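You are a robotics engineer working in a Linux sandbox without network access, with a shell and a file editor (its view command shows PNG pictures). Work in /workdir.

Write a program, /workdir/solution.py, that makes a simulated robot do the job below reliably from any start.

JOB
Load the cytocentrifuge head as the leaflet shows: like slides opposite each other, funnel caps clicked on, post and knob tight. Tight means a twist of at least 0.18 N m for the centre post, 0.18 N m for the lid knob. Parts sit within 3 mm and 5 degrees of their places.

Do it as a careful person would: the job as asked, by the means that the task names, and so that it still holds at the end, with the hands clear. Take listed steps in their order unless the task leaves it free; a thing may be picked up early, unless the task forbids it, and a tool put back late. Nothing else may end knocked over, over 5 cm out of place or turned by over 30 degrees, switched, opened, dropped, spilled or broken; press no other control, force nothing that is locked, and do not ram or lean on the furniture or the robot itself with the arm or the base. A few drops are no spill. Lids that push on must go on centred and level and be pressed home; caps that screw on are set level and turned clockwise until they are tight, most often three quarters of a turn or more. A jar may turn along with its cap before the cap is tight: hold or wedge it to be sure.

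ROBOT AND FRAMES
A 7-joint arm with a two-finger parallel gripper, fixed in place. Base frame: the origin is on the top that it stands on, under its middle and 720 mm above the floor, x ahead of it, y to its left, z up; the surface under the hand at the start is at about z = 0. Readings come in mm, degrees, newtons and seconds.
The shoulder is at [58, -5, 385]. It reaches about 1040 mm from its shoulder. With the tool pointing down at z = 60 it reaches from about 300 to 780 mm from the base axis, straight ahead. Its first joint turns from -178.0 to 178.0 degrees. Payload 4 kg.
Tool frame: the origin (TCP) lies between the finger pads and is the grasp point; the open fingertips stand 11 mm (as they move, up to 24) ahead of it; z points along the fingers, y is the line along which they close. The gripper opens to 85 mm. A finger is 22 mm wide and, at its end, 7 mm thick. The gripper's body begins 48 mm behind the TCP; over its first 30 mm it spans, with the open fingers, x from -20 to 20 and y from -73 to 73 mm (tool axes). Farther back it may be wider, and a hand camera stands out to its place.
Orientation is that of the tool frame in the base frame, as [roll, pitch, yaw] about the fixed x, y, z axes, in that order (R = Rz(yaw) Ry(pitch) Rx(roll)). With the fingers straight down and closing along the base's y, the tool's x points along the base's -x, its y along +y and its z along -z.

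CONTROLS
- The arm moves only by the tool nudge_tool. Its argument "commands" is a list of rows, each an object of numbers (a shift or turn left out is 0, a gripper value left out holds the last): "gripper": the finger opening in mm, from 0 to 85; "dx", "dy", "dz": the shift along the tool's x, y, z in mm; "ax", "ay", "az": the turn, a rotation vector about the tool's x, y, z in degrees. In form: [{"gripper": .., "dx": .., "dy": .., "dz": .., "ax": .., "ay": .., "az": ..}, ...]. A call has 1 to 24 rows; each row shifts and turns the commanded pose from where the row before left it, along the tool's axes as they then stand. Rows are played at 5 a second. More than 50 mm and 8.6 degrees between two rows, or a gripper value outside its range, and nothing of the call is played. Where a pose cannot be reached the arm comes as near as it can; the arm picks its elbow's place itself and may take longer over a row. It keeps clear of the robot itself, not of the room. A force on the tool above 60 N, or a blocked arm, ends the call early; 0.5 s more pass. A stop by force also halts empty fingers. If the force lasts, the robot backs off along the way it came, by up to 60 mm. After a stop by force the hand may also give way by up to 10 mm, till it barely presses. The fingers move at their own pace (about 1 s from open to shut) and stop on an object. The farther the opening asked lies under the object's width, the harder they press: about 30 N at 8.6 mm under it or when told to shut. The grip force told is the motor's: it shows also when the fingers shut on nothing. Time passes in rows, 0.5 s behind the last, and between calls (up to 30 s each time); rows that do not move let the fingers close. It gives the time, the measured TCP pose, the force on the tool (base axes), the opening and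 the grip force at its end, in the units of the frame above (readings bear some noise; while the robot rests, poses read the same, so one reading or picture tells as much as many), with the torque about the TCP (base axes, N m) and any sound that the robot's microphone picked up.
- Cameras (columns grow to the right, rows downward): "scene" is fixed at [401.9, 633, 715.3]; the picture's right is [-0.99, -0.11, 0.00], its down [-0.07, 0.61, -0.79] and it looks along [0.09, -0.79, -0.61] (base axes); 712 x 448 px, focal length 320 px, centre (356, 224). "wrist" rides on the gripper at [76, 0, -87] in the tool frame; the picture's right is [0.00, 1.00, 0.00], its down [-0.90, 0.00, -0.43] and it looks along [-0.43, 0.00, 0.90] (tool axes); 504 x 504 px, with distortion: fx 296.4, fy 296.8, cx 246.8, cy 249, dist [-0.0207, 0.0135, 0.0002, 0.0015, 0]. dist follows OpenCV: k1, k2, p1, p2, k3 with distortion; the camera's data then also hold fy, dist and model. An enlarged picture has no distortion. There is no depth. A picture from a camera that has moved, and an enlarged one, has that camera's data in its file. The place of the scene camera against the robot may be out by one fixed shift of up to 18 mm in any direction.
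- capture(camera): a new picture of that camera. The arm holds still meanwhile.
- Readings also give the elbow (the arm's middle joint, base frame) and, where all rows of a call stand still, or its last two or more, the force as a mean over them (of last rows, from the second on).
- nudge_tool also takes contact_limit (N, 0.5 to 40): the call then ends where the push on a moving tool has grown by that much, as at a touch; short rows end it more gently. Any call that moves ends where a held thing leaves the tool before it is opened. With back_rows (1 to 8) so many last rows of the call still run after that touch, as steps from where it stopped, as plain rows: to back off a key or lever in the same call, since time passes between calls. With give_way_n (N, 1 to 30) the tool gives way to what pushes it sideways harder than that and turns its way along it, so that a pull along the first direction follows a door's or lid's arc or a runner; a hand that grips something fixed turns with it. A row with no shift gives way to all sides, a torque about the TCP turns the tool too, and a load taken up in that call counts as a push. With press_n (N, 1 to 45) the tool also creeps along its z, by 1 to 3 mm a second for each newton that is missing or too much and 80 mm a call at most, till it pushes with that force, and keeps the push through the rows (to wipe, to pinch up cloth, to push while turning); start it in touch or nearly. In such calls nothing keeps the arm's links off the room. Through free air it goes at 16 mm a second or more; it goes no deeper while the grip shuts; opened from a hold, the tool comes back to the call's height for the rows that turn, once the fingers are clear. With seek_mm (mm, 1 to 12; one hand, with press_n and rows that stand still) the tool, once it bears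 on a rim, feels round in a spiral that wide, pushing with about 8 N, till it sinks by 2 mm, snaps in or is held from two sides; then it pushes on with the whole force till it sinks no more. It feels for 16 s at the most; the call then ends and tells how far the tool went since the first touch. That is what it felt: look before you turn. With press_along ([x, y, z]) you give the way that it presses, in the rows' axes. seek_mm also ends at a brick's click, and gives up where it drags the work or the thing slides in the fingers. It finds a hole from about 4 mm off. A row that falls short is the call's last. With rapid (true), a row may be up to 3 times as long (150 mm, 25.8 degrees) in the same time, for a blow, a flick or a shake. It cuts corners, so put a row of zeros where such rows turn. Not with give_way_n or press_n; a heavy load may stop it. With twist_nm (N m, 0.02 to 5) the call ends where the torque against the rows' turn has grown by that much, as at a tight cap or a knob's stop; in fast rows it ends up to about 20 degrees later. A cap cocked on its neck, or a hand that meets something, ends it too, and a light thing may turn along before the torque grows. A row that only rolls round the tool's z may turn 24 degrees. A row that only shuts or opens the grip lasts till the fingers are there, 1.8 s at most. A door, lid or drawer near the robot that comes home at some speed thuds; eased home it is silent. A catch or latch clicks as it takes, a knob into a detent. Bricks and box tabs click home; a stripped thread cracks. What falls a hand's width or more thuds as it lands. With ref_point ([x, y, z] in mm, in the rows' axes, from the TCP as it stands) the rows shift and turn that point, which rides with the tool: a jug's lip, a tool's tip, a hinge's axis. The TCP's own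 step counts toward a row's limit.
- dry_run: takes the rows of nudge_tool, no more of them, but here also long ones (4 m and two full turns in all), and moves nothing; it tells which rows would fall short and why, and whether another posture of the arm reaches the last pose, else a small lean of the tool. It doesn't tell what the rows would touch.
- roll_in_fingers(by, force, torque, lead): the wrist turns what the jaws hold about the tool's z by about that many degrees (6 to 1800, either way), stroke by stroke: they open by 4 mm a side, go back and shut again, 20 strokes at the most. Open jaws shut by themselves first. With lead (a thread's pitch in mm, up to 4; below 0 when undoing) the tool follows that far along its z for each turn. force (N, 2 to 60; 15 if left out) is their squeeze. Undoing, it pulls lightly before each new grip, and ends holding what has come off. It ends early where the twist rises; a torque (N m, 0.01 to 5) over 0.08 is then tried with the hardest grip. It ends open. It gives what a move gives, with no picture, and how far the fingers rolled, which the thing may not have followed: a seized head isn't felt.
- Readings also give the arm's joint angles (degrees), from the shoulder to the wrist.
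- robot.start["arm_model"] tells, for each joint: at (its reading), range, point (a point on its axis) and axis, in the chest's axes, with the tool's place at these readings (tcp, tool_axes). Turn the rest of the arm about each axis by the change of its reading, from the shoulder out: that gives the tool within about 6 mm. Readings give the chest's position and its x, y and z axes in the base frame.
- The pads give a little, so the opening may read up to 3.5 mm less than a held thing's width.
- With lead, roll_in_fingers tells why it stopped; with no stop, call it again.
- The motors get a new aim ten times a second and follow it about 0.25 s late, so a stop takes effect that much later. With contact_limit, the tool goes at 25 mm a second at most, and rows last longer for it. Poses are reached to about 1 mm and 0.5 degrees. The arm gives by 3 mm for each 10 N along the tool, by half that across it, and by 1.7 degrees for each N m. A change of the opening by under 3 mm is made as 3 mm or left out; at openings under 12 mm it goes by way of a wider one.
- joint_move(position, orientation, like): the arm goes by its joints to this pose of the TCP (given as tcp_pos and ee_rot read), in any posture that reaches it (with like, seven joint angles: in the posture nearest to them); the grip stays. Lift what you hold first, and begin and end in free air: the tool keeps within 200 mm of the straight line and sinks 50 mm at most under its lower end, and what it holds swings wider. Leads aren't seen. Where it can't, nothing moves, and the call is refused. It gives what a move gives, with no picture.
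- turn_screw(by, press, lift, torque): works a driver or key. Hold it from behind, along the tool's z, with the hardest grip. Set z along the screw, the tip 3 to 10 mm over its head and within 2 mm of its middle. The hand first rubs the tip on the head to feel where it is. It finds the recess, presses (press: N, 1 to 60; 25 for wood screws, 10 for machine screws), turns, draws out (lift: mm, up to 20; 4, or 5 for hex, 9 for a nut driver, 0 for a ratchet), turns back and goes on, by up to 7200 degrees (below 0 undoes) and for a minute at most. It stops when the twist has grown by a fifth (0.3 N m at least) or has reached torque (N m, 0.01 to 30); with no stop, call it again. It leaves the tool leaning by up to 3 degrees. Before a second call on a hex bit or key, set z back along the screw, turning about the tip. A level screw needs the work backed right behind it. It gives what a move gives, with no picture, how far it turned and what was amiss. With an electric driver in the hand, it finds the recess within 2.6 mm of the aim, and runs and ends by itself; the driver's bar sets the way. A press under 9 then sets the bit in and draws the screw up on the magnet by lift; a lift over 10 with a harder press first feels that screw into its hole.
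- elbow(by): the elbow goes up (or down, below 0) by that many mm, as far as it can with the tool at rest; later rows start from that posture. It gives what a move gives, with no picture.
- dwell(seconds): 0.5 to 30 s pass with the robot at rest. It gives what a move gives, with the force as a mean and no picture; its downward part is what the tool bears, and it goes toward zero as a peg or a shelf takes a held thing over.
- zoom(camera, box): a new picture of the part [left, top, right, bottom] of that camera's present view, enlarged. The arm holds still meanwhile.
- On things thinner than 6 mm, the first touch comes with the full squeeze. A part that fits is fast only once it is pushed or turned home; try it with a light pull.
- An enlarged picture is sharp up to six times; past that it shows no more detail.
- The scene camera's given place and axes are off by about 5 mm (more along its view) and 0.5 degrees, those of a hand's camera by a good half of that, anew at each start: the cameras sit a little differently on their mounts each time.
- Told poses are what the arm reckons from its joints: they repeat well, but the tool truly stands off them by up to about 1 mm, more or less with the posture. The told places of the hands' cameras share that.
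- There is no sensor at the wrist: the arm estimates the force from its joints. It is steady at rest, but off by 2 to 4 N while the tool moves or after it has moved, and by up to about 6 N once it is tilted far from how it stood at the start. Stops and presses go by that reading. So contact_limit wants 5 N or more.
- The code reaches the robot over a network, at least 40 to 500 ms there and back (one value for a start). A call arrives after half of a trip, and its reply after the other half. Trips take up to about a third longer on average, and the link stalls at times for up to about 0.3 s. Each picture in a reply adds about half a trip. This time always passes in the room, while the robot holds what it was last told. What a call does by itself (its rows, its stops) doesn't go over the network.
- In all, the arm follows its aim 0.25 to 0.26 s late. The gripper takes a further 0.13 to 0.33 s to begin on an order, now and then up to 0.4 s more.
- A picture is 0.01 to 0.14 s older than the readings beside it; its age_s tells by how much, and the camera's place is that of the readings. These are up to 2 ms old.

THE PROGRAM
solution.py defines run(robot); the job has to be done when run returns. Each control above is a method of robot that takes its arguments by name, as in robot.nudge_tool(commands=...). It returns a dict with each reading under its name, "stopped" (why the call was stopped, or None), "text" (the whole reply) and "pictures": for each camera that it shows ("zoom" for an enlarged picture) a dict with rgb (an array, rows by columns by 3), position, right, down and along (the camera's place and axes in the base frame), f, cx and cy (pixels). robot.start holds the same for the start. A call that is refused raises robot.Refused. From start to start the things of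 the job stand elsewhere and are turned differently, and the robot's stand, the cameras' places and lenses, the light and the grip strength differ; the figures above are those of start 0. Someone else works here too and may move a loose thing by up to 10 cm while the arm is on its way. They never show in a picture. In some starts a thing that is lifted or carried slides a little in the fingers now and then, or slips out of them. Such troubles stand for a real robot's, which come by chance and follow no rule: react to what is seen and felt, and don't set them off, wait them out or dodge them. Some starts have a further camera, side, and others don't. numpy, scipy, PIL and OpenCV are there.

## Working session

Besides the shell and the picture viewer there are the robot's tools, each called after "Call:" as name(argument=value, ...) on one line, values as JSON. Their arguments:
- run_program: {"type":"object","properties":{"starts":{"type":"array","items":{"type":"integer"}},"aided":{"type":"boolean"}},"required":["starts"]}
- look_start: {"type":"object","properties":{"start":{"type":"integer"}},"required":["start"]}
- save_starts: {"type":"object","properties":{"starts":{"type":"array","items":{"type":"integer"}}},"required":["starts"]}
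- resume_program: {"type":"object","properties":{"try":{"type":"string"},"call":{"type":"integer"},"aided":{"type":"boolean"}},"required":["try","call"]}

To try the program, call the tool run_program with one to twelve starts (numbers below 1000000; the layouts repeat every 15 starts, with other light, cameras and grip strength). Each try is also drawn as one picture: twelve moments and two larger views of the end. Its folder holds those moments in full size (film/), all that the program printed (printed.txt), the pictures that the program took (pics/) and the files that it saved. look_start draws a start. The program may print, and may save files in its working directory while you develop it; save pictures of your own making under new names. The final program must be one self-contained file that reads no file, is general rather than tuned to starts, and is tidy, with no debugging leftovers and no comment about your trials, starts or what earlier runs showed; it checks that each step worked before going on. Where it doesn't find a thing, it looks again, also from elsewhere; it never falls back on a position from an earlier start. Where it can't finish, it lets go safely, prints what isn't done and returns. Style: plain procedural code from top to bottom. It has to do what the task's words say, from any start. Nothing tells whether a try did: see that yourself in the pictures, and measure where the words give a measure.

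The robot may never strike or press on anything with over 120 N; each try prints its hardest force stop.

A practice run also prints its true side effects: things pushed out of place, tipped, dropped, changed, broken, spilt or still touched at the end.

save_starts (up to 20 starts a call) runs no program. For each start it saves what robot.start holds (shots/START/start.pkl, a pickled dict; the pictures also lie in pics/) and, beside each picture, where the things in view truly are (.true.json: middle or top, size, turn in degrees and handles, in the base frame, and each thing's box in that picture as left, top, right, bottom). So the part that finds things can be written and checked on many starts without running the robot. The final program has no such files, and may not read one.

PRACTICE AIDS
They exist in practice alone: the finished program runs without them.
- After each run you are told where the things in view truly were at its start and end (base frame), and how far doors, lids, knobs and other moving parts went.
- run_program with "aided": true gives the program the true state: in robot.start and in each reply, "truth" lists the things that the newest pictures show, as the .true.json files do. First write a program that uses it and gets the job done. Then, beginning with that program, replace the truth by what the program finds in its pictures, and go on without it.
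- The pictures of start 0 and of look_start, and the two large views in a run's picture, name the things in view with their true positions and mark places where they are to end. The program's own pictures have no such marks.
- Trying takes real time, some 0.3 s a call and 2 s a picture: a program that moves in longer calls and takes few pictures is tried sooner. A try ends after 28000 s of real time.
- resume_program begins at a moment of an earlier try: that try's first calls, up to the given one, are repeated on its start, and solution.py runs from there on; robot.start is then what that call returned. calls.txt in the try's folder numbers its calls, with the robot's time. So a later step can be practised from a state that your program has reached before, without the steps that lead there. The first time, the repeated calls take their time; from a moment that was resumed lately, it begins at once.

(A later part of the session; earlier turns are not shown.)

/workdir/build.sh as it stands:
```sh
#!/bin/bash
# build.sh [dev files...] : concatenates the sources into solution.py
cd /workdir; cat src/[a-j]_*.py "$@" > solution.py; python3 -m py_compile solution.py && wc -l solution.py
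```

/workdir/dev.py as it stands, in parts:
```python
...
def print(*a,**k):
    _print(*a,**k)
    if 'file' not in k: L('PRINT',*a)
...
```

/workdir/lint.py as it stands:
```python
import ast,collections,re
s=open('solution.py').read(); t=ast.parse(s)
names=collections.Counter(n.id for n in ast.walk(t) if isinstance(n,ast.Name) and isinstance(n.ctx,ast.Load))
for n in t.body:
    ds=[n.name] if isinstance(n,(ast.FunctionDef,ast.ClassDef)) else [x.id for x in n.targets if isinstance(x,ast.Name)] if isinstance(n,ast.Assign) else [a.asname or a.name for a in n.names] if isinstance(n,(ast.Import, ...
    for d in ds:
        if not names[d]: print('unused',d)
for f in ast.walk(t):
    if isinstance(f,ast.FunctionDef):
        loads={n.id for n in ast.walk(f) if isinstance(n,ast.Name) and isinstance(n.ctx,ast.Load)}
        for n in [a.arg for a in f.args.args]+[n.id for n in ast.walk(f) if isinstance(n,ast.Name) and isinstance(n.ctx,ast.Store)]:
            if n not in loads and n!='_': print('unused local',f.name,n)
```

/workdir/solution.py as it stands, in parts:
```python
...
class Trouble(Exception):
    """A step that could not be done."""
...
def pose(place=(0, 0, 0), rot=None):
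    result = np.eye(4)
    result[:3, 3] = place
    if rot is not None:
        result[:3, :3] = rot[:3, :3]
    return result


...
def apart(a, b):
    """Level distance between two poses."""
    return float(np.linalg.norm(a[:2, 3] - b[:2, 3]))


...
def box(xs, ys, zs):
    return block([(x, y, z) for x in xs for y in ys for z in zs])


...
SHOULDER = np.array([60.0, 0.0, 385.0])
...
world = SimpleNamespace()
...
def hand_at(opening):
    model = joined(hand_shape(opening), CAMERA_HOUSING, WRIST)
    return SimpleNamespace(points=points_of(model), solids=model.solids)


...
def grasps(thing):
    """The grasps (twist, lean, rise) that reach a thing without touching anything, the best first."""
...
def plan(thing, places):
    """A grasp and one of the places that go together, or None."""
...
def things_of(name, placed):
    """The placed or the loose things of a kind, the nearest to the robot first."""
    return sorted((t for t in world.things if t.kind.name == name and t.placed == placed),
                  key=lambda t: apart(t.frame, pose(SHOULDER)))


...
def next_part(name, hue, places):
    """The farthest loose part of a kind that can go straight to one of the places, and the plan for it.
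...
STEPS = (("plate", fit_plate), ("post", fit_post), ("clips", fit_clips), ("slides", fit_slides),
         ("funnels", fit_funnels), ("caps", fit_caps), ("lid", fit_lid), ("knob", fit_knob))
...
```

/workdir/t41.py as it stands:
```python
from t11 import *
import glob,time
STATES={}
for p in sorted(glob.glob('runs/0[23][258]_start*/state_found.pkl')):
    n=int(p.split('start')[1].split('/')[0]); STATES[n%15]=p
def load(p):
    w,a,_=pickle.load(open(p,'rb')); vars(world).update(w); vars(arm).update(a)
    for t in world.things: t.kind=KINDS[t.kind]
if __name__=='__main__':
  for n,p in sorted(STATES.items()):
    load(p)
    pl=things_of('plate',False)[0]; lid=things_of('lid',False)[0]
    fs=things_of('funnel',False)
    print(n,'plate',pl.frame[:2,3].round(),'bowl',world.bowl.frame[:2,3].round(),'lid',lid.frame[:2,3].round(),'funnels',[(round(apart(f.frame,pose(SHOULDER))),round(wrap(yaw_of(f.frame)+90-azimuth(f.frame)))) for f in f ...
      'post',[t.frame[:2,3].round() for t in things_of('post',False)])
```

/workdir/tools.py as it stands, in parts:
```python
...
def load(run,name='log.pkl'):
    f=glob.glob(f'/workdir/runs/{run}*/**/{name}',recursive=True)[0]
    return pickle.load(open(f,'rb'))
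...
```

```bash
cd /workdir && cat > t66.py <<'EOF'
from t43 import *
import solution as S
def setcam(b):
    S.CAMERA_HOUSING=b; S.hand_at.cache_clear()
OLD=box((40,108),(-18,18),(-125,-81)); NEW=S.CAMERA_HOUSING
log=[]
def fake_install(name,places,hue=None):
    for _ in range(9):
        thing,choice=next_part(name,hue,places)
        if choice is None:
            homes=[o.home for o in things_of(name,True)]
            for home in sorted(homes,key=lambda h:apart(h,pose(SHOULDER))):
                c=plan(thing,[(SimpleNamespace(frame=home),np.eye(4))])
                if c and apart(home,thing.frame)>30:
                    log.append('%s>near%s'%(name[:3],tuple(map(int,c[0])))); thing.frame=home; break
            else:
                log.append(name+' NOWAY'); raise Trouble('x')
            continue
        grasp,place=choice
        thing.home=thing.frame; thing.frame=place[0].frame@place[1]; thing.placed=True
        log.append('%s%s'%(name[:3],tuple(map(int,grasp)))); return thing,place
S.install=fake_install
S.tighten=lambda t: log.append('tight%s'%(next((g for g in grasps(t) if g[1]==0),None),))
S.click_on=lambda c: None
for n in map(int,sys.argv[1:]):
    out=[]
    for cam in (OLD,NEW):
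        setcam(cam); load(STATES[n]); log.clear()
        for t in world.things: t.fallen=False
        try:
            for _,step in STEPS: step()
        except Trouble: pass
        out.append(list(log))
    print(n,'same' if out[0]==out[1] else [(a,b) for a,b in itertools.zip_longest(*out) if a!=b], [x for x in out[1] if 'NOWAY' in x or 'None' in x],flush=True)
EOF
export OMP_NUM_THREADS=1; (timeout 550 python3 t66.py 0 1 2 3 4 5 6 7 > o1.txt 2>&1 &); timeout 550 python3 t66.py 8 9 10 11 12 13 14; sleep 20; cat o1.txt
```

```text
8 same []
9 [('fun>near(67, -36, 0)', 'fun>near(67, -36, 3)')] []
10 same []
11 [('fun>near(67, -36, 0)', 'fun>near(67, -36, 3)')] []
12 same []
13 same []
14 same []
0 same []
1 same []
2 same []
3 same []
4 same []
5 same []
6 same []
7 same []
```

```bash
cd /workdir && ./build.sh && python3 lint.py && df -h /workdir | tail -1 && du -sh runs
```

```text
1859 solution.py
unused run
/dev/vda        252G   45G   37G  56% /
44G	runs
```

Call:
run_program(starts=[80,81,82,83,84,85,86,87,88,89])

```text
start 80: the program ran to its end; ended at 1250 s after 484 calls; force stops 0; side effects: none; picture: runs/041_start80/film.png
truly, at the start (base frame, mm): rotor bowl middle [523.0, -42.0, 26.0], turned 135.0 degrees; carrier plate middle [326.0, 87.0, 16.0], turned 134.0 degrees; slide clip middle [505.0, 174.0, 33.0], turned 134.0 degrees; cell slide middle [460.0, 131.0, 42.0], turned 134.0 degrees; sample funnel middle [894.0, -199.0, 37.0], turned 139.0 degrees; slide clip middle [456.0, 225.0, 33.0], turned 134.0 degrees; cell slide middle [363.0, 233.0, 42.0], turned 134.0 degrees; sample funnel middle [841.0, -153.0, 37.0], turned 139.0 degrees; slide clip middle [408.0, 275.0, 33.0], turned 134.0 degrees; cell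 slide middle [411.0, 182.0, 42.0], turned 134.0 degrees; sample funnel middle [788.0, -107.0, 37.0], turned 139.0 degrees; slide clip middle [360.0, 326.0, 33.0], turned 134.0 degrees; cell slide middle [315.0, 283.0, 42.0], turned 134.0 degrees; sample funnel middle [735.0, -62.0, 37.0], turned 139.0 degrees; rotor lid middle [724.0, -296.0, 52.0], turned 139.0 degrees; funnel cap middle [672.0, -119.0, 10.0], turned 139.0 degrees
truly, at the end (base frame, mm): rotor bowl middle [523.0, -42.0, 26.0], turned 135.0 degrees; carrier plate middle [524.0, -42.0, 24.0], turned 135.0 degrees; slide clip middle [474.0, 7.0, 47.0], turned 45.0 degrees; cell slide middle [471.0, -95.0, 62.0], turned 135.0 degrees; sample funnel middle [486.0, -3.0, 57.0], turned 45.0 degrees; slide clip middle [474.0, -92.0, 47.0], turned 135.0 degrees; cell slide middle [471.0, 10.0, 62.0], turned 45.0 degrees; sample funnel middle [563.0, -4.0, 57.0], turned -45.0 degrees; slide clip middle [574.0, 7.0, 47.0], turned -45.0 degrees; cell slide middle [577.0, 10.0, 62.0], turned -45.0 degrees; sample funnel middle [563.0, -80.0, 57.0], turned -135.0 degrees; slide clip middle [574.0, -92.0, 47.0], turned -135.0 degrees; cell slide middle [578.0, -94.0, 62.0], turned -135.0 degrees; sample funnel middle [486.0, -81.0, 57.0], turned 135.0 degrees; rotor lid middle [524.0, -43.0, 80.0], turned 163.0 degrees; funnel cap middle [490.0, -7.0, 87.0], turned 103.0 degrees
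the lid is not where it was
the head is loaded

start 81: the program ran to its end; ended at 1158 s after 472 calls; force stops 0; side effects: none; picture: runs/041_start81/film.png
truly, at the start (base frame, mm): rotor bowl middle [501.0, -57.0, 26.0], turned 135.0 degrees; carrier plate middle [282.0, 56.0, 16.0], turned 133.0 degrees; slide clip middle [462.0, 142.0, 33.0], turned 133.0 degrees; cell slide middle [416.0, 100.0, 42.0], turned 133.0 degrees; sample funnel middle [879.0, -301.0, 37.0], turned 128.0 degrees; slide clip middle [414.0, 193.0, 33.0], turned 133.0 degrees; cell slide middle [321.0, 202.0, 42.0], turned 133.0 degrees; sample funnel middle [836.0, -247.0, 37.0], turned 128.0 degrees; slide clip middle [366.0, 244.0, 33.0], turned 133.0 degrees; cell slide middle [369.0, 151.0, 42.0], turned 133.0 degrees; sample funnel middle [792.0, -192.0, 37.0], turned 128.0 degrees; slide clip middle [319.0, 295.0, 33.0], turned 133.0 degrees; cell slide middle [273.0, 253.0, 42.0], turned 133.0 degrees; sample funnel middle [749.0, -137.0, 37.0], turned 128.0 degrees; rotor lid middle [694.0, -365.0, 52.0], turned 128.0 degrees; funnel cap middle [676.0, -182.0, 10.0], turned 128.0 degrees
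truly, at the end (base frame, mm): rotor bowl middle [501.0, -57.0, 26.0], turned 135.0 degrees; carrier plate middle [501.0, -57.0, 24.0], turned 136.0 degrees; slide clip middle [451.0, -8.0, 47.0], turned 46.0 degrees; cell slide middle [451.0, -111.0, 62.0], turned 135.0 degrees; sample funnel middle [462.0, -19.0, 57.0], turned 46.0 degrees; slide clip middle [453.0, -108.0, 47.0], turned 135.0 degrees; cell slide middle [448.0, -5.0, 62.0], turned 46.0 degrees; sample funnel middle [540.0, -19.0, 57.0], turned -44.0 degrees; slide clip middle [552.0, -106.0, 47.0], turned -134.0 degrees; cell slide middle [553.0, -5.0, 62.0], turned -44.0 degrees; sample funnel middle [540.0, -95.0, 57.0], turned -134.0 degrees; slide clip middle [551.0, -7.0, 47.0], turned -44.0 degrees; cell slide middle [555.0, -109.0, 62.0], turned -134.0 degrees; sample funnel middle [464.0, -97.0, 57.0], turned 135.0 degrees; rotor lid middle [502.0, -57.0, 80.0], turned 144.0 degrees; funnel cap middle [466.0, -23.0, 87.0], turned 99.0 degrees
the plate has slipped out of the fingers
the head is loaded

start 82: the program ran to its end; ended at 1051 s after 473 calls; force stops 0; side effects: none; picture: runs/041_start82/film.png
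truly, at the start (base frame, mm): rotor bowl middle [559.0, -78.0, 26.0], turned 135.0 degrees; carrier plate middle [357.0, 61.0, 16.0], turned 131.0 degrees; slide clip middle [540.0, 140.0, 33.0], turned 131.0 degrees; cell slide middle [493.0, 99.0, 42.0], turned 131.0 degrees; sample funnel middle [929.0, -252.0, 37.0], turned 138.0 degrees; slide clip middle [494.0, 193.0, 33.0], turned 131.0 degrees; cell slide middle [402.0, 205.0, 42.0], turned 131.0 degrees; sample funnel middle [878.0, -204.0, 37.0], turned 138.0 degrees; slide clip middle [449.0, 246.0, 33.0], turned 131.0 degrees; cell slide middle [447.0, 152.0, 42.0], turned 131.0 degrees; sample funnel middle [826.0, -157.0, 37.0], turned 138.0 degrees; slide clip middle [403.0, 299.0, 33.0], turned 131.0 degrees; cell slide middle [356.0, 258.0, 42.0], turned 131.0 degrees; sample funnel middle [774.0, -110.0, 37.0], turned 138.0 degrees; rotor lid middle [757.0, -344.0, 52.0], turned 138.0 degrees; funnel cap middle [710.0, -166.0, 10.0], turned 138.0 degrees
truly, at the end (base frame, mm): rotor bowl middle [559.0, -78.0, 26.0], turned 135.0 degrees; carrier plate middle [559.0, -78.0, 24.0], turned 135.0 degrees; slide clip middle [509.0, -28.0, 47.0], turned 45.0 degrees; cell slide middle [507.0, -131.0, 62.0], turned 135.0 degrees; sample funnel middle [521.0, -117.0, 57.0], turned 135.0 degrees; slide clip middle [510.0, -128.0, 47.0], turned 135.0 degrees; cell slide middle [612.0, -131.0, 62.0], turned -135.0 degrees; sample funnel middle [521.0, -39.0, 57.0], turned 45.0 degrees; slide clip middle [609.0, -28.0, 47.0], turned -45.0 degrees; cell slide middle [612.0, -25.0, 62.0], turned -45.0 degrees; sample funnel middle [598.0, -40.0, 57.0], turned -45.0 degrees; slide clip middle [609.0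, -128.0, 47.0], turned -135.0 degrees; cell slide middle [506.0, -25.0, 62.0], turned 45.0 degrees; sample funnel middle [597.0, -117.0, 57.0], turned -135.0 degrees; rotor lid middle [560.0, -78.0, 80.0], turned 144.0 degrees; funnel cap middle [525.0, -43.0, 87.0], turned 103.0 degrees
the head is loaded

start 83: the program ran to its end; ended at 1103 s after 437 calls; force stops 0; side effects: none; picture: runs/041_start83/film.png
truly, at the start (base frame, mm): rotor bowl middle [547.0, -17.0, 26.0], turned 138.0 degrees; carrier plate middle [323.0, 93.0, 16.0], turned 136.0 degrees; slide clip middle [498.0, 189.0, 33.0], turned 136.0 degrees; cell slide middle [455.0, 144.0, 42.0], turned 136.0 degrees; sample funnel middle [906.0, -217.0, 37.0], turned 136.0 degrees; slide clip middle [448.0, 238.0, 33.0], turned 136.0 degrees; cell slide middle [354.0, 241.0, 42.0], turned 136.0 degrees; sample funnel middle [856.0, -169.0, 37.0], turned 136.0 degrees; slide clip middle [397.0, 286.0, 33.0], turned 136.0 degrees; cell slide middle [405.0, 193.0, 42.0], turned 136.0 degrees; sample funnel middle [806.0, -120.0, 37.0], turned 136.0 degrees; slide clip middle [347.0, 334.0, 33.0], turned 136.0 degrees; cell slide middle [304.0, 290.0, 42.0], turned 136.0 degrees; sample funnel middle [755.0, -71.0, 37.0], turned 136.0 degrees; rotor lid middle [731.0, -304.0, 52.0], turned 136.0 degrees; funnel cap middle [690.0, -125.0, 10.0], turned 136.0 degrees
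truly, at the end (base frame, mm): rotor bowl middle [547.0, -17.0, 26.0], turned 138.0 degrees; carrier plate middle [548.0, -17.0, 24.0], turned 138.0 degrees; slide clip middle [495.0, 31.0, 47.0], turned 48.0 degrees; cell slide middle [498.0, -72.0, 62.0], turned 138.0 degrees; sample funnel middle [508.0, 20.0, 57.0], turned 48.0 degrees; slide clip middle [501.0, -69.0, 47.0], turned 138.0 degrees; cell slide middle [603.0, -66.0, 62.0], turned -132.0 degrees; sample funnel middle [585.0, 23.0, 57.0], turned -42.0 degrees; slide clip middle [595.0, 35.0, 47.0], turned -42.0 degrees; cell slide middle [598.0, 38.0, 62.0], turned -42.0 degrees; sample funnel middle [589.0, -52.0, 57.0], turned -132.0 degrees; slide clip middle [600.0, -64.0, 47.0], turned -132.0 degrees; cell slide middle [492.0, 34.0, 62.0], turned 48.0 degrees; sample funnel middle [511.0, -58.0, 57.0], turned 138.0 degrees; rotor lid middle [548.0, -16.0, 80.0], turned 160.0 degrees; funnel cap middle [512.0, 17.0, 87.0], turned 100.0 degrees
the head is loaded

start 84: the program ran to its end; ended at 1509 s after 598 calls; force stops 0; side effects: none; picture: runs/041_start84/film.png
truly, at the start (base frame, mm): rotor bowl middle [500.0, -72.0, 26.0], turned 138.0 degrees; carrier plate middle [298.0, 55.0, 16.0], turned 137.0 degrees; slide clip middle [471.0, 154.0, 33.0], turned 137.0 degrees; cell slide middle [429.0, 108.0, 42.0], turned 137.0 degrees; sample funnel middle [865.0, -255.0, 37.0], turned 137.0 degrees; slide clip middle [419.0, 201.0, 33.0], turned 137.0 degrees; cell slide middle [326.0, 203.0, 42.0], turned 137.0 degrees; sample funnel middle [814.0, -208.0, 37.0], turned 137.0 degrees; slide clip middle [368.0, 248.0, 33.0], turned 137.0 degrees;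 cell slide middle [377.0, 155.0, 42.0], turned 137.0 degrees; sample funnel middle [762.0, -160.0, 37.0], turned 137.0 degrees; slide clip middle [316.0, 296.0, 33.0], turned 137.0 degrees; cell slide middle [274.0, 250.0, 42.0], turned 137.0 degrees; sample funnel middle [711.0, -113.0, 37.0], turned 137.0 degrees; rotor lid middle [693.0, -347.0, 52.0], turned 137.0 degrees; funnel cap middle [647.0, -168.0, 10.0], turned 137.0 degrees
truly, at the end (base frame, mm): rotor bowl middle [500.0, -72.0, 26.0], turned 138.0 degrees; carrier plate middle [501.0, -72.0, 24.0], turned 139.0 degrees; slide clip middle [448.0, -25.0, 47.0], turned 49.0 degrees; cell slide middle [556.0, -122.0, 62.0], turned -131.0 degrees; sample funnel middle [460.0, -36.0, 57.0], turned 49.0 degrees; slide clip middle [454.0, -125.0, 47.0], turned 139.0 degrees; cell slide middle [551.0, -16.0, 62.0], turned -41.0 degrees; sample funnel middle [537.0, -32.0, 57.0], turned -41.0 degrees; slide clip middle [548.0, -19.0, 47.0], turned -41.0 degrees; cell slide middle [445.0, -22.0, 62.0], turned 49.0 degrees; sample funnel middle [541.0, -108.0, 57.0], turned -131.0 degrees; slide clip middle [553.0, -119.0, 47.0], turned -131.0 degrees; cell slide middle [452.0, -129.0, 62.0], turned 139.0 degrees; sample funnel middle [465.0, -113.0, 57.0], turned 139.0 degrees; rotor lid middle [501.0, -72.0, 80.0], turned 162.0 degrees; funnel cap middle [464.0, -40.0, 87.0], turned 105.0 degrees
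the post has slipped out of the fingers
the post has slipped out of the fingers
it found no way there; nothing moved
it found no way there; nothing moved
the head is loaded

start 85: the program ran to its end; ended at 1220 s after 467 calls; force stops 0; side effects: none; picture: runs/041_start85/film.png
truly, at the start (base frame, mm): rotor bowl middle [518.0, -56.0, 26.0], turned 133.0 degrees; carrier plate middle [318.0, 100.0, 16.0], turned 132.0 degrees; slide clip middle [499.0, 183.0, 33.0], turned 132.0 degrees; cell slide middle [453.0, 142.0, 42.0], turned 132.0 degrees; sample funnel middle [914.0, -231.0, 37.0], turned 136.0 degrees; slide clip middle [452.0, 235.0, 33.0], turned 132.0 degrees; cell slide middle [359.0, 245.0, 42.0], turned 132.0 degrees; sample funnel middle [864.0, -182.0, 37.0], turned 136.0 degrees; slide clip middle [405.0, 287.0, 33.0], turned 132.0 degrees; cell slide middle [406.0, 193.0, 42.0], turned 132.0 degrees; sample funnel middle [814.0, -133.0, 37.0], turned 136.0 degrees; slide clip middle [357.0, 339.0, 33.0], turned 132.0 degrees; cell slide middle [312.0, 297.0, 42.0], turned 132.0 degrees; sample funnel middle [764.0, -84.0, 37.0], turned 136.0 degrees; rotor lid middle [739.0, -317.0, 52.0], turned 136.0 degrees; funnel cap middle [698.0, -138.0, 10.0], turned 136.0 degrees
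truly, at the end (base frame, mm): rotor bowl middle [518.0, -56.0, 26.0], turned 133.0 degrees; carrier plate middle [518.0, -56.0, 24.0], turned 133.0 degrees; slide clip middle [471.0, -4.0, 47.0], turned 43.0 degrees; cell slide middle [569.0, -110.0, 62.0], turned -137.0 degrees; sample funnel middle [482.0, -15.0, 57.0], turned 43.0 degrees; slide clip middle [467.0, -103.0, 47.0], turned 133.0 degrees; cell slide middle [464.0, -106.0, 62.0], turned 133.0 degrees; sample funnel middle [479.0, -93.0, 57.0], turned 133.0 degrees; slide clip middle [566.0, -107.0, 47.0], turned -137.0 degrees; cell slide middle [468.0, 0.0, 62.0], turned 43.0 degrees; sample funnel middle [559.0, -19.0, 57.0], turned -47.0 degrees; slide clip middle [570.0, -8.0, 47.0], turned -47.0 degrees; cell slide middle [574.0, -5.0, 62.0], turned -47.0 degrees; sample funnel middle [556.0, -95.0, 57.0], turned -137.0 degrees; rotor lid middle [519.0, -56.0, 80.0], turned 158.0 degrees; funnel cap middle [486.0, -19.0, 87.0], turned 95.0 degrees
the head is loaded

start 86: the program ran to its end; ended at 1169 s after 519 calls; force stops 0; side effects: none; picture: runs/041_start86/film.png
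truly, at the start (base frame, mm): rotor bowl middle [559.0, -7.0, 26.0], turned 135.0 degrees; carrier plate middle [361.0, 118.0, 16.0], turned 138.0 degrees; slide clip middle [533.0, 219.0, 33.0], turned 138.0 degrees; cell slide middle [492.0, 173.0, 42.0], turned 138.0 degrees; sample funnel middle [958.0, -182.0, 37.0], turned 142.0 degrees; slide clip middle [481.0, 266.0, 33.0], turned 138.0 degrees; cell slide middle [387.0, 267.0, 42.0], turned 138.0 degrees; sample funnel middle [902.0, -140.0, 37.0], turned 142.0 degrees; slide clip middle [429.0, 313.0, 33.0], turned 138.0 degrees; cell slide middle [439.0, 220.0, 42.0], turned 138.0 degrees; sample funnel middle [847.0, -97.0, 37.0], turned 142.0 degrees; slide clip middle [377.0, 360.0, 33.0], turned 138.0 degrees; cell slide middle [335.0, 313.0, 42.0], turned 138.0 degrees; sample funnel middle [791.0, -54.0, 37.0], turned 142.0 degrees; rotor lid middle [794.0, -289.0, 52.0], turned 142.0 degrees; funnel cap middle [732.0, -115.0, 10.0], turned 142.0 degrees
truly, at the end (base frame, mm): rotor bowl middle [559.0, -7.0, 26.0], turned 135.0 degrees; carrier plate middle [559.0, -7.0, 24.0], turned 135.0 degrees; slide clip middle [509.0, 43.0, 47.0], turned 45.0 degrees; cell slide middle [612.0, -58.0, 62.0], turned -135.0 degrees; sample funnel middle [522.0, -46.0, 57.0], turned 135.0 degrees; slide clip middle [510.0, -57.0, 47.0], turned 135.0 degrees; cell slide middle [613.0, 45.0, 62.0], turned -45.0 degrees; sample funnel middle [521.0, 32.0, 57.0], turned 45.0 degrees; slide clip middle [609.0, 43.0, 47.0], turned -45.0 degrees; cell slide middle [506.0, 45.0, 62.0], turned 45.0 degrees; sample funnel middle [598.0, 31.0, 57.0], turned -45.0 degrees; slide clip middle [609.0, -56.0, 47.0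], turned -135.0 degrees; cell slide middle [507.0, -59.0, 62.0], turned 135.0 degrees; sample funnel middle [597.0, -45.0, 57.0], turned -135.0 degrees; rotor lid middle [559.0, -7.0, 80.0], turned 167.0 degrees; funnel cap middle [525.0, 28.0, 87.0], turned 108.0 degrees
the head is loaded

start 87: the program ran to its end; ended at 1255 s after 524 calls; force stops 0; side effects: none; picture: runs/041_start87/film.png
truly, at the start (base frame, mm): rotor bowl middle [523.0, -42.0, 26.0], turned 135.0 degrees; carrier plate middle [303.0, 92.0, 16.0], turned 129.0 degrees; slide clip middle [488.0, 164.0, 33.0], turned 129.0 degrees; cell slide middle [440.0, 125.0, 42.0], turned 129.0 degrees; sample funnel middle [899.0, -249.0, 37.0], turned 129.0 degrees; slide clip middle [445.0, 219.0, 33.0], turned 129.0 degrees; cell slide middle [353.0, 234.0, 42.0], turned 129.0 degrees; sample funnel middle [855.0, -194.0, 37.0], turned 129.0 degrees; slide clip middle [401.0, 273.0, 33.0], turned 129.0 degrees; cell slide middle [396.0, 180.0, 42.0], turned 129.0 degrees; sample funnel middle [811.0, -140.0, 37.0], turned 129.0 degrees; slide clip middle [357.0, 328.0, 33.0], turned 129.0 degrees; cell slide middle [309.0, 289.0, 42.0], turned 129.0 degrees; sample funnel middle [767.0, -85.0, 37.0], turned 129.0 degrees; rotor lid middle [715.0, -314.0, 52.0], turned 129.0 degrees; funnel cap middle [695.0, -131.0, 10.0], turned 129.0 degrees
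truly, at the end (base frame, mm): rotor bowl middle [523.0, -42.0, 26.0], turned 135.0 degrees; carrier plate middle [524.0, -42.0, 24.0], turned 135.0 degrees; slide clip middle [475.0, 8.0, 47.0], turned 45.0 degrees; cell slide middle [472.0, -96.0, 62.0], turned 135.0 degrees; sample funnel middle [486.0, -3.0, 57.0], turned 45.0 degrees; slide clip middle [474.0, -92.0, 47.0], turned 135.0 degrees; cell slide middle [472.0, 11.0, 62.0], turned 45.0 degrees; sample funnel middle [563.0, -5.0, 57.0], turned -45.0 degrees; slide clip middle [574.0, -92.0, 47.0], turned -135.0 degrees; cell slide middle [578.0, 10.0, 62.0], turned -45.0 degrees; sample funnel middle [563.0, -81.0, 57.0], turned -135.0 degrees; slide clip middle [574.0, 7.0, 47.0], turned -45.0 degrees; cell slide middle [576.0, -96.0, 62.0], turned -135.0 degrees; sample funnel middle [486.0, -81.0, 57.0], turned 135.0 degrees; rotor lid middle [524.0, -42.0, 80.0], turned 150.0 degrees; funnel cap middle [490.0, -7.0, 87.0], turned 97.0 degrees
the cap does not stand in its seat
the cap is not where it was
the head is loaded

start 88: the program ran to its end; ended at 1178 s after 554 calls; force stops 0; side effects: none; picture: runs/041_start88/film.png
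truly, at the start (base frame, mm): rotor bowl middle [528.0, -30.0, 26.0], turned 138.0 degrees; carrier plate middle [303.0, 83.0, 16.0], turned 134.0 degrees; slide clip middle [482.0, 171.0, 33.0], turned 134.0 degrees; cell slide middle [437.0, 128.0, 42.0], turned 134.0 degrees; sample funnel middle [904.0, -245.0, 37.0], turned 131.0 degrees; slide clip middle [433.0, 222.0, 33.0], turned 134.0 degrees; cell slide middle [340.0, 230.0, 42.0], turned 134.0 degrees; sample funnel middle [859.0, -192.0, 37.0], turned 131.0 degrees; slide clip middle [385.0, 272.0, 33.0], turned 134.0 degrees; cell slide middle [388.0, 179.0, 42.0], turned 134.0 degrees; sample funnel middle [813.0, -139.0, 37.0], turned 131.0 degrees; slide clip middle [336.0, 323.0, 33.0], turned 134.0 degrees; cell slide middle [292.0, 280.0, 42.0], turned 134.0 degrees; sample funnel middle [768.0, -86.0, 37.0], turned 131.0 degrees; rotor lid middle [722.0, -315.0, 52.0], turned 131.0 degrees; funnel cap middle [697.0, -133.0, 10.0], turned 131.0 degrees
truly, at the end (base frame, mm): rotor bowl middle [624.0, 0.0, 26.0], turned 137.0 degrees; carrier plate middle [624.0, 0.0, 24.0], turned 137.0 degrees; slide clip middle [573.0, 48.0, 47.0], turned 47.0 degrees; cell slide middle [574.0, -54.0, 62.0], turned 137.0 degrees; sample funnel middle [585.0, 38.0, 57.0], turned 47.0 degrees; slide clip middle [576.0, -51.0, 47.0], turned 137.0 degrees; cell slide middle [570.0, 52.0, 62.0], turned 47.0 degrees; sample funnel middle [662.0, 39.0, 57.0], turned -43.0 degrees; slide clip middle [673.0, 51.0, 47.0], turned -43.0 degrees; cell slide middle [675.0, 53.0, 62.0], turned -43.0 degrees; sample funnel middle [663.0, -38.0, 57.0], turned -133.0 degrees; slide clip middle [675.0, -49.0, 47.0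], turned -133.0 degrees; cell slide middle [679.0, -51.0, 62.0], turned -133.0 degrees; sample funnel middle [587.0, -40.0, 57.0], turned 137.0 degrees; rotor lid middle [625.0, -1.0, 80.0], turned 155.0 degrees; funnel cap middle [589.0, 34.0, 87.0], turned 101.0 degrees
the cap does not go into its seat
the head is loaded

start 89: the program ran to its end; ended at 1205 s after 455 calls; force stops 0; side effects: none; picture: runs/041_start89/film.png
truly, at the start (base frame, mm): rotor bowl middle [523.0, -51.0, 26.0], turned 132.0 degrees; carrier plate middle [316.0, 92.0, 16.0], turned 133.0 degrees; slide clip middle [496.0, 177.0, 33.0], turned 133.0 degrees; cell slide middle [450.0, 135.0, 42.0], turned 133.0 degrees; sample funnel middle [905.0, -230.0, 37.0], turned 134.0 degrees; slide clip middle [448.0, 228.0, 33.0], turned 133.0 degrees; cell slide middle [355.0, 238.0, 42.0], turned 133.0 degrees; sample funnel middle [857.0, -179.0, 37.0], turned 134.0 degrees; slide clip middle [401.0, 280.0, 33.0], turned 133.0 degrees; cell slide middle [403.0, 186.0, 42.0], turned 133.0 degrees; sample funnel middle [809.0, -129.0, 37.0], turned 134.0 degrees; slide clip middle [353.0, 331.0, 33.0], turned 133.0 degrees; cell slide middle [308.0, 289.0, 42.0], turned 133.0 degrees; sample funnel middle [761.0, -78.0, 37.0], turned 134.0 degrees; rotor lid middle [727.0, -310.0, 52.0], turned 134.0 degrees; funnel cap middle [693.0, -129.0, 10.0], turned 134.0 degrees
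truly, at the end (base frame, mm): rotor bowl middle [523.0, -51.0, 26.0], turned 132.0 degrees; carrier plate middle [524.0, -51.0, 24.0], turned 132.0 degrees; slide clip middle [477.0, 1.0, 47.0], turned 42.0 degrees; cell slide middle [468.0, -101.0, 62.0], turned 132.0 degrees; sample funnel middle [487.0, -11.0, 57.0], turned 42.0 degrees; slide clip middle [472.0, -98.0, 47.0], turned 132.0 degrees; cell slide middle [474.0, 4.0, 62.0], turned 42.0 degrees; sample funnel middle [565.0, -15.0, 57.0], turned -48.0 degrees; slide clip middle [571.0, -103.0, 47.0], turned -138.0 degrees; cell slide middle [580.0, -1.0, 62.0], turned -48.0 degrees; sample funnel middle [561.0, -91.0, 57.0], turned -138.0 degrees; slide clip middle [577.0, -4.0, 47.0], turned -48.0 degrees; cell slide middle [574.0, -106.0, 62.0], turned -138.0 degrees; sample funnel middle [484.0, -88.0, 57.0], turned 132.0 degrees; rotor lid middle [524.0, -51.0, 80.0], turned 161.0 degrees; funnel cap middle [491.0, -15.0, 87.0], turned 100.0 degrees
the head is loaded
```

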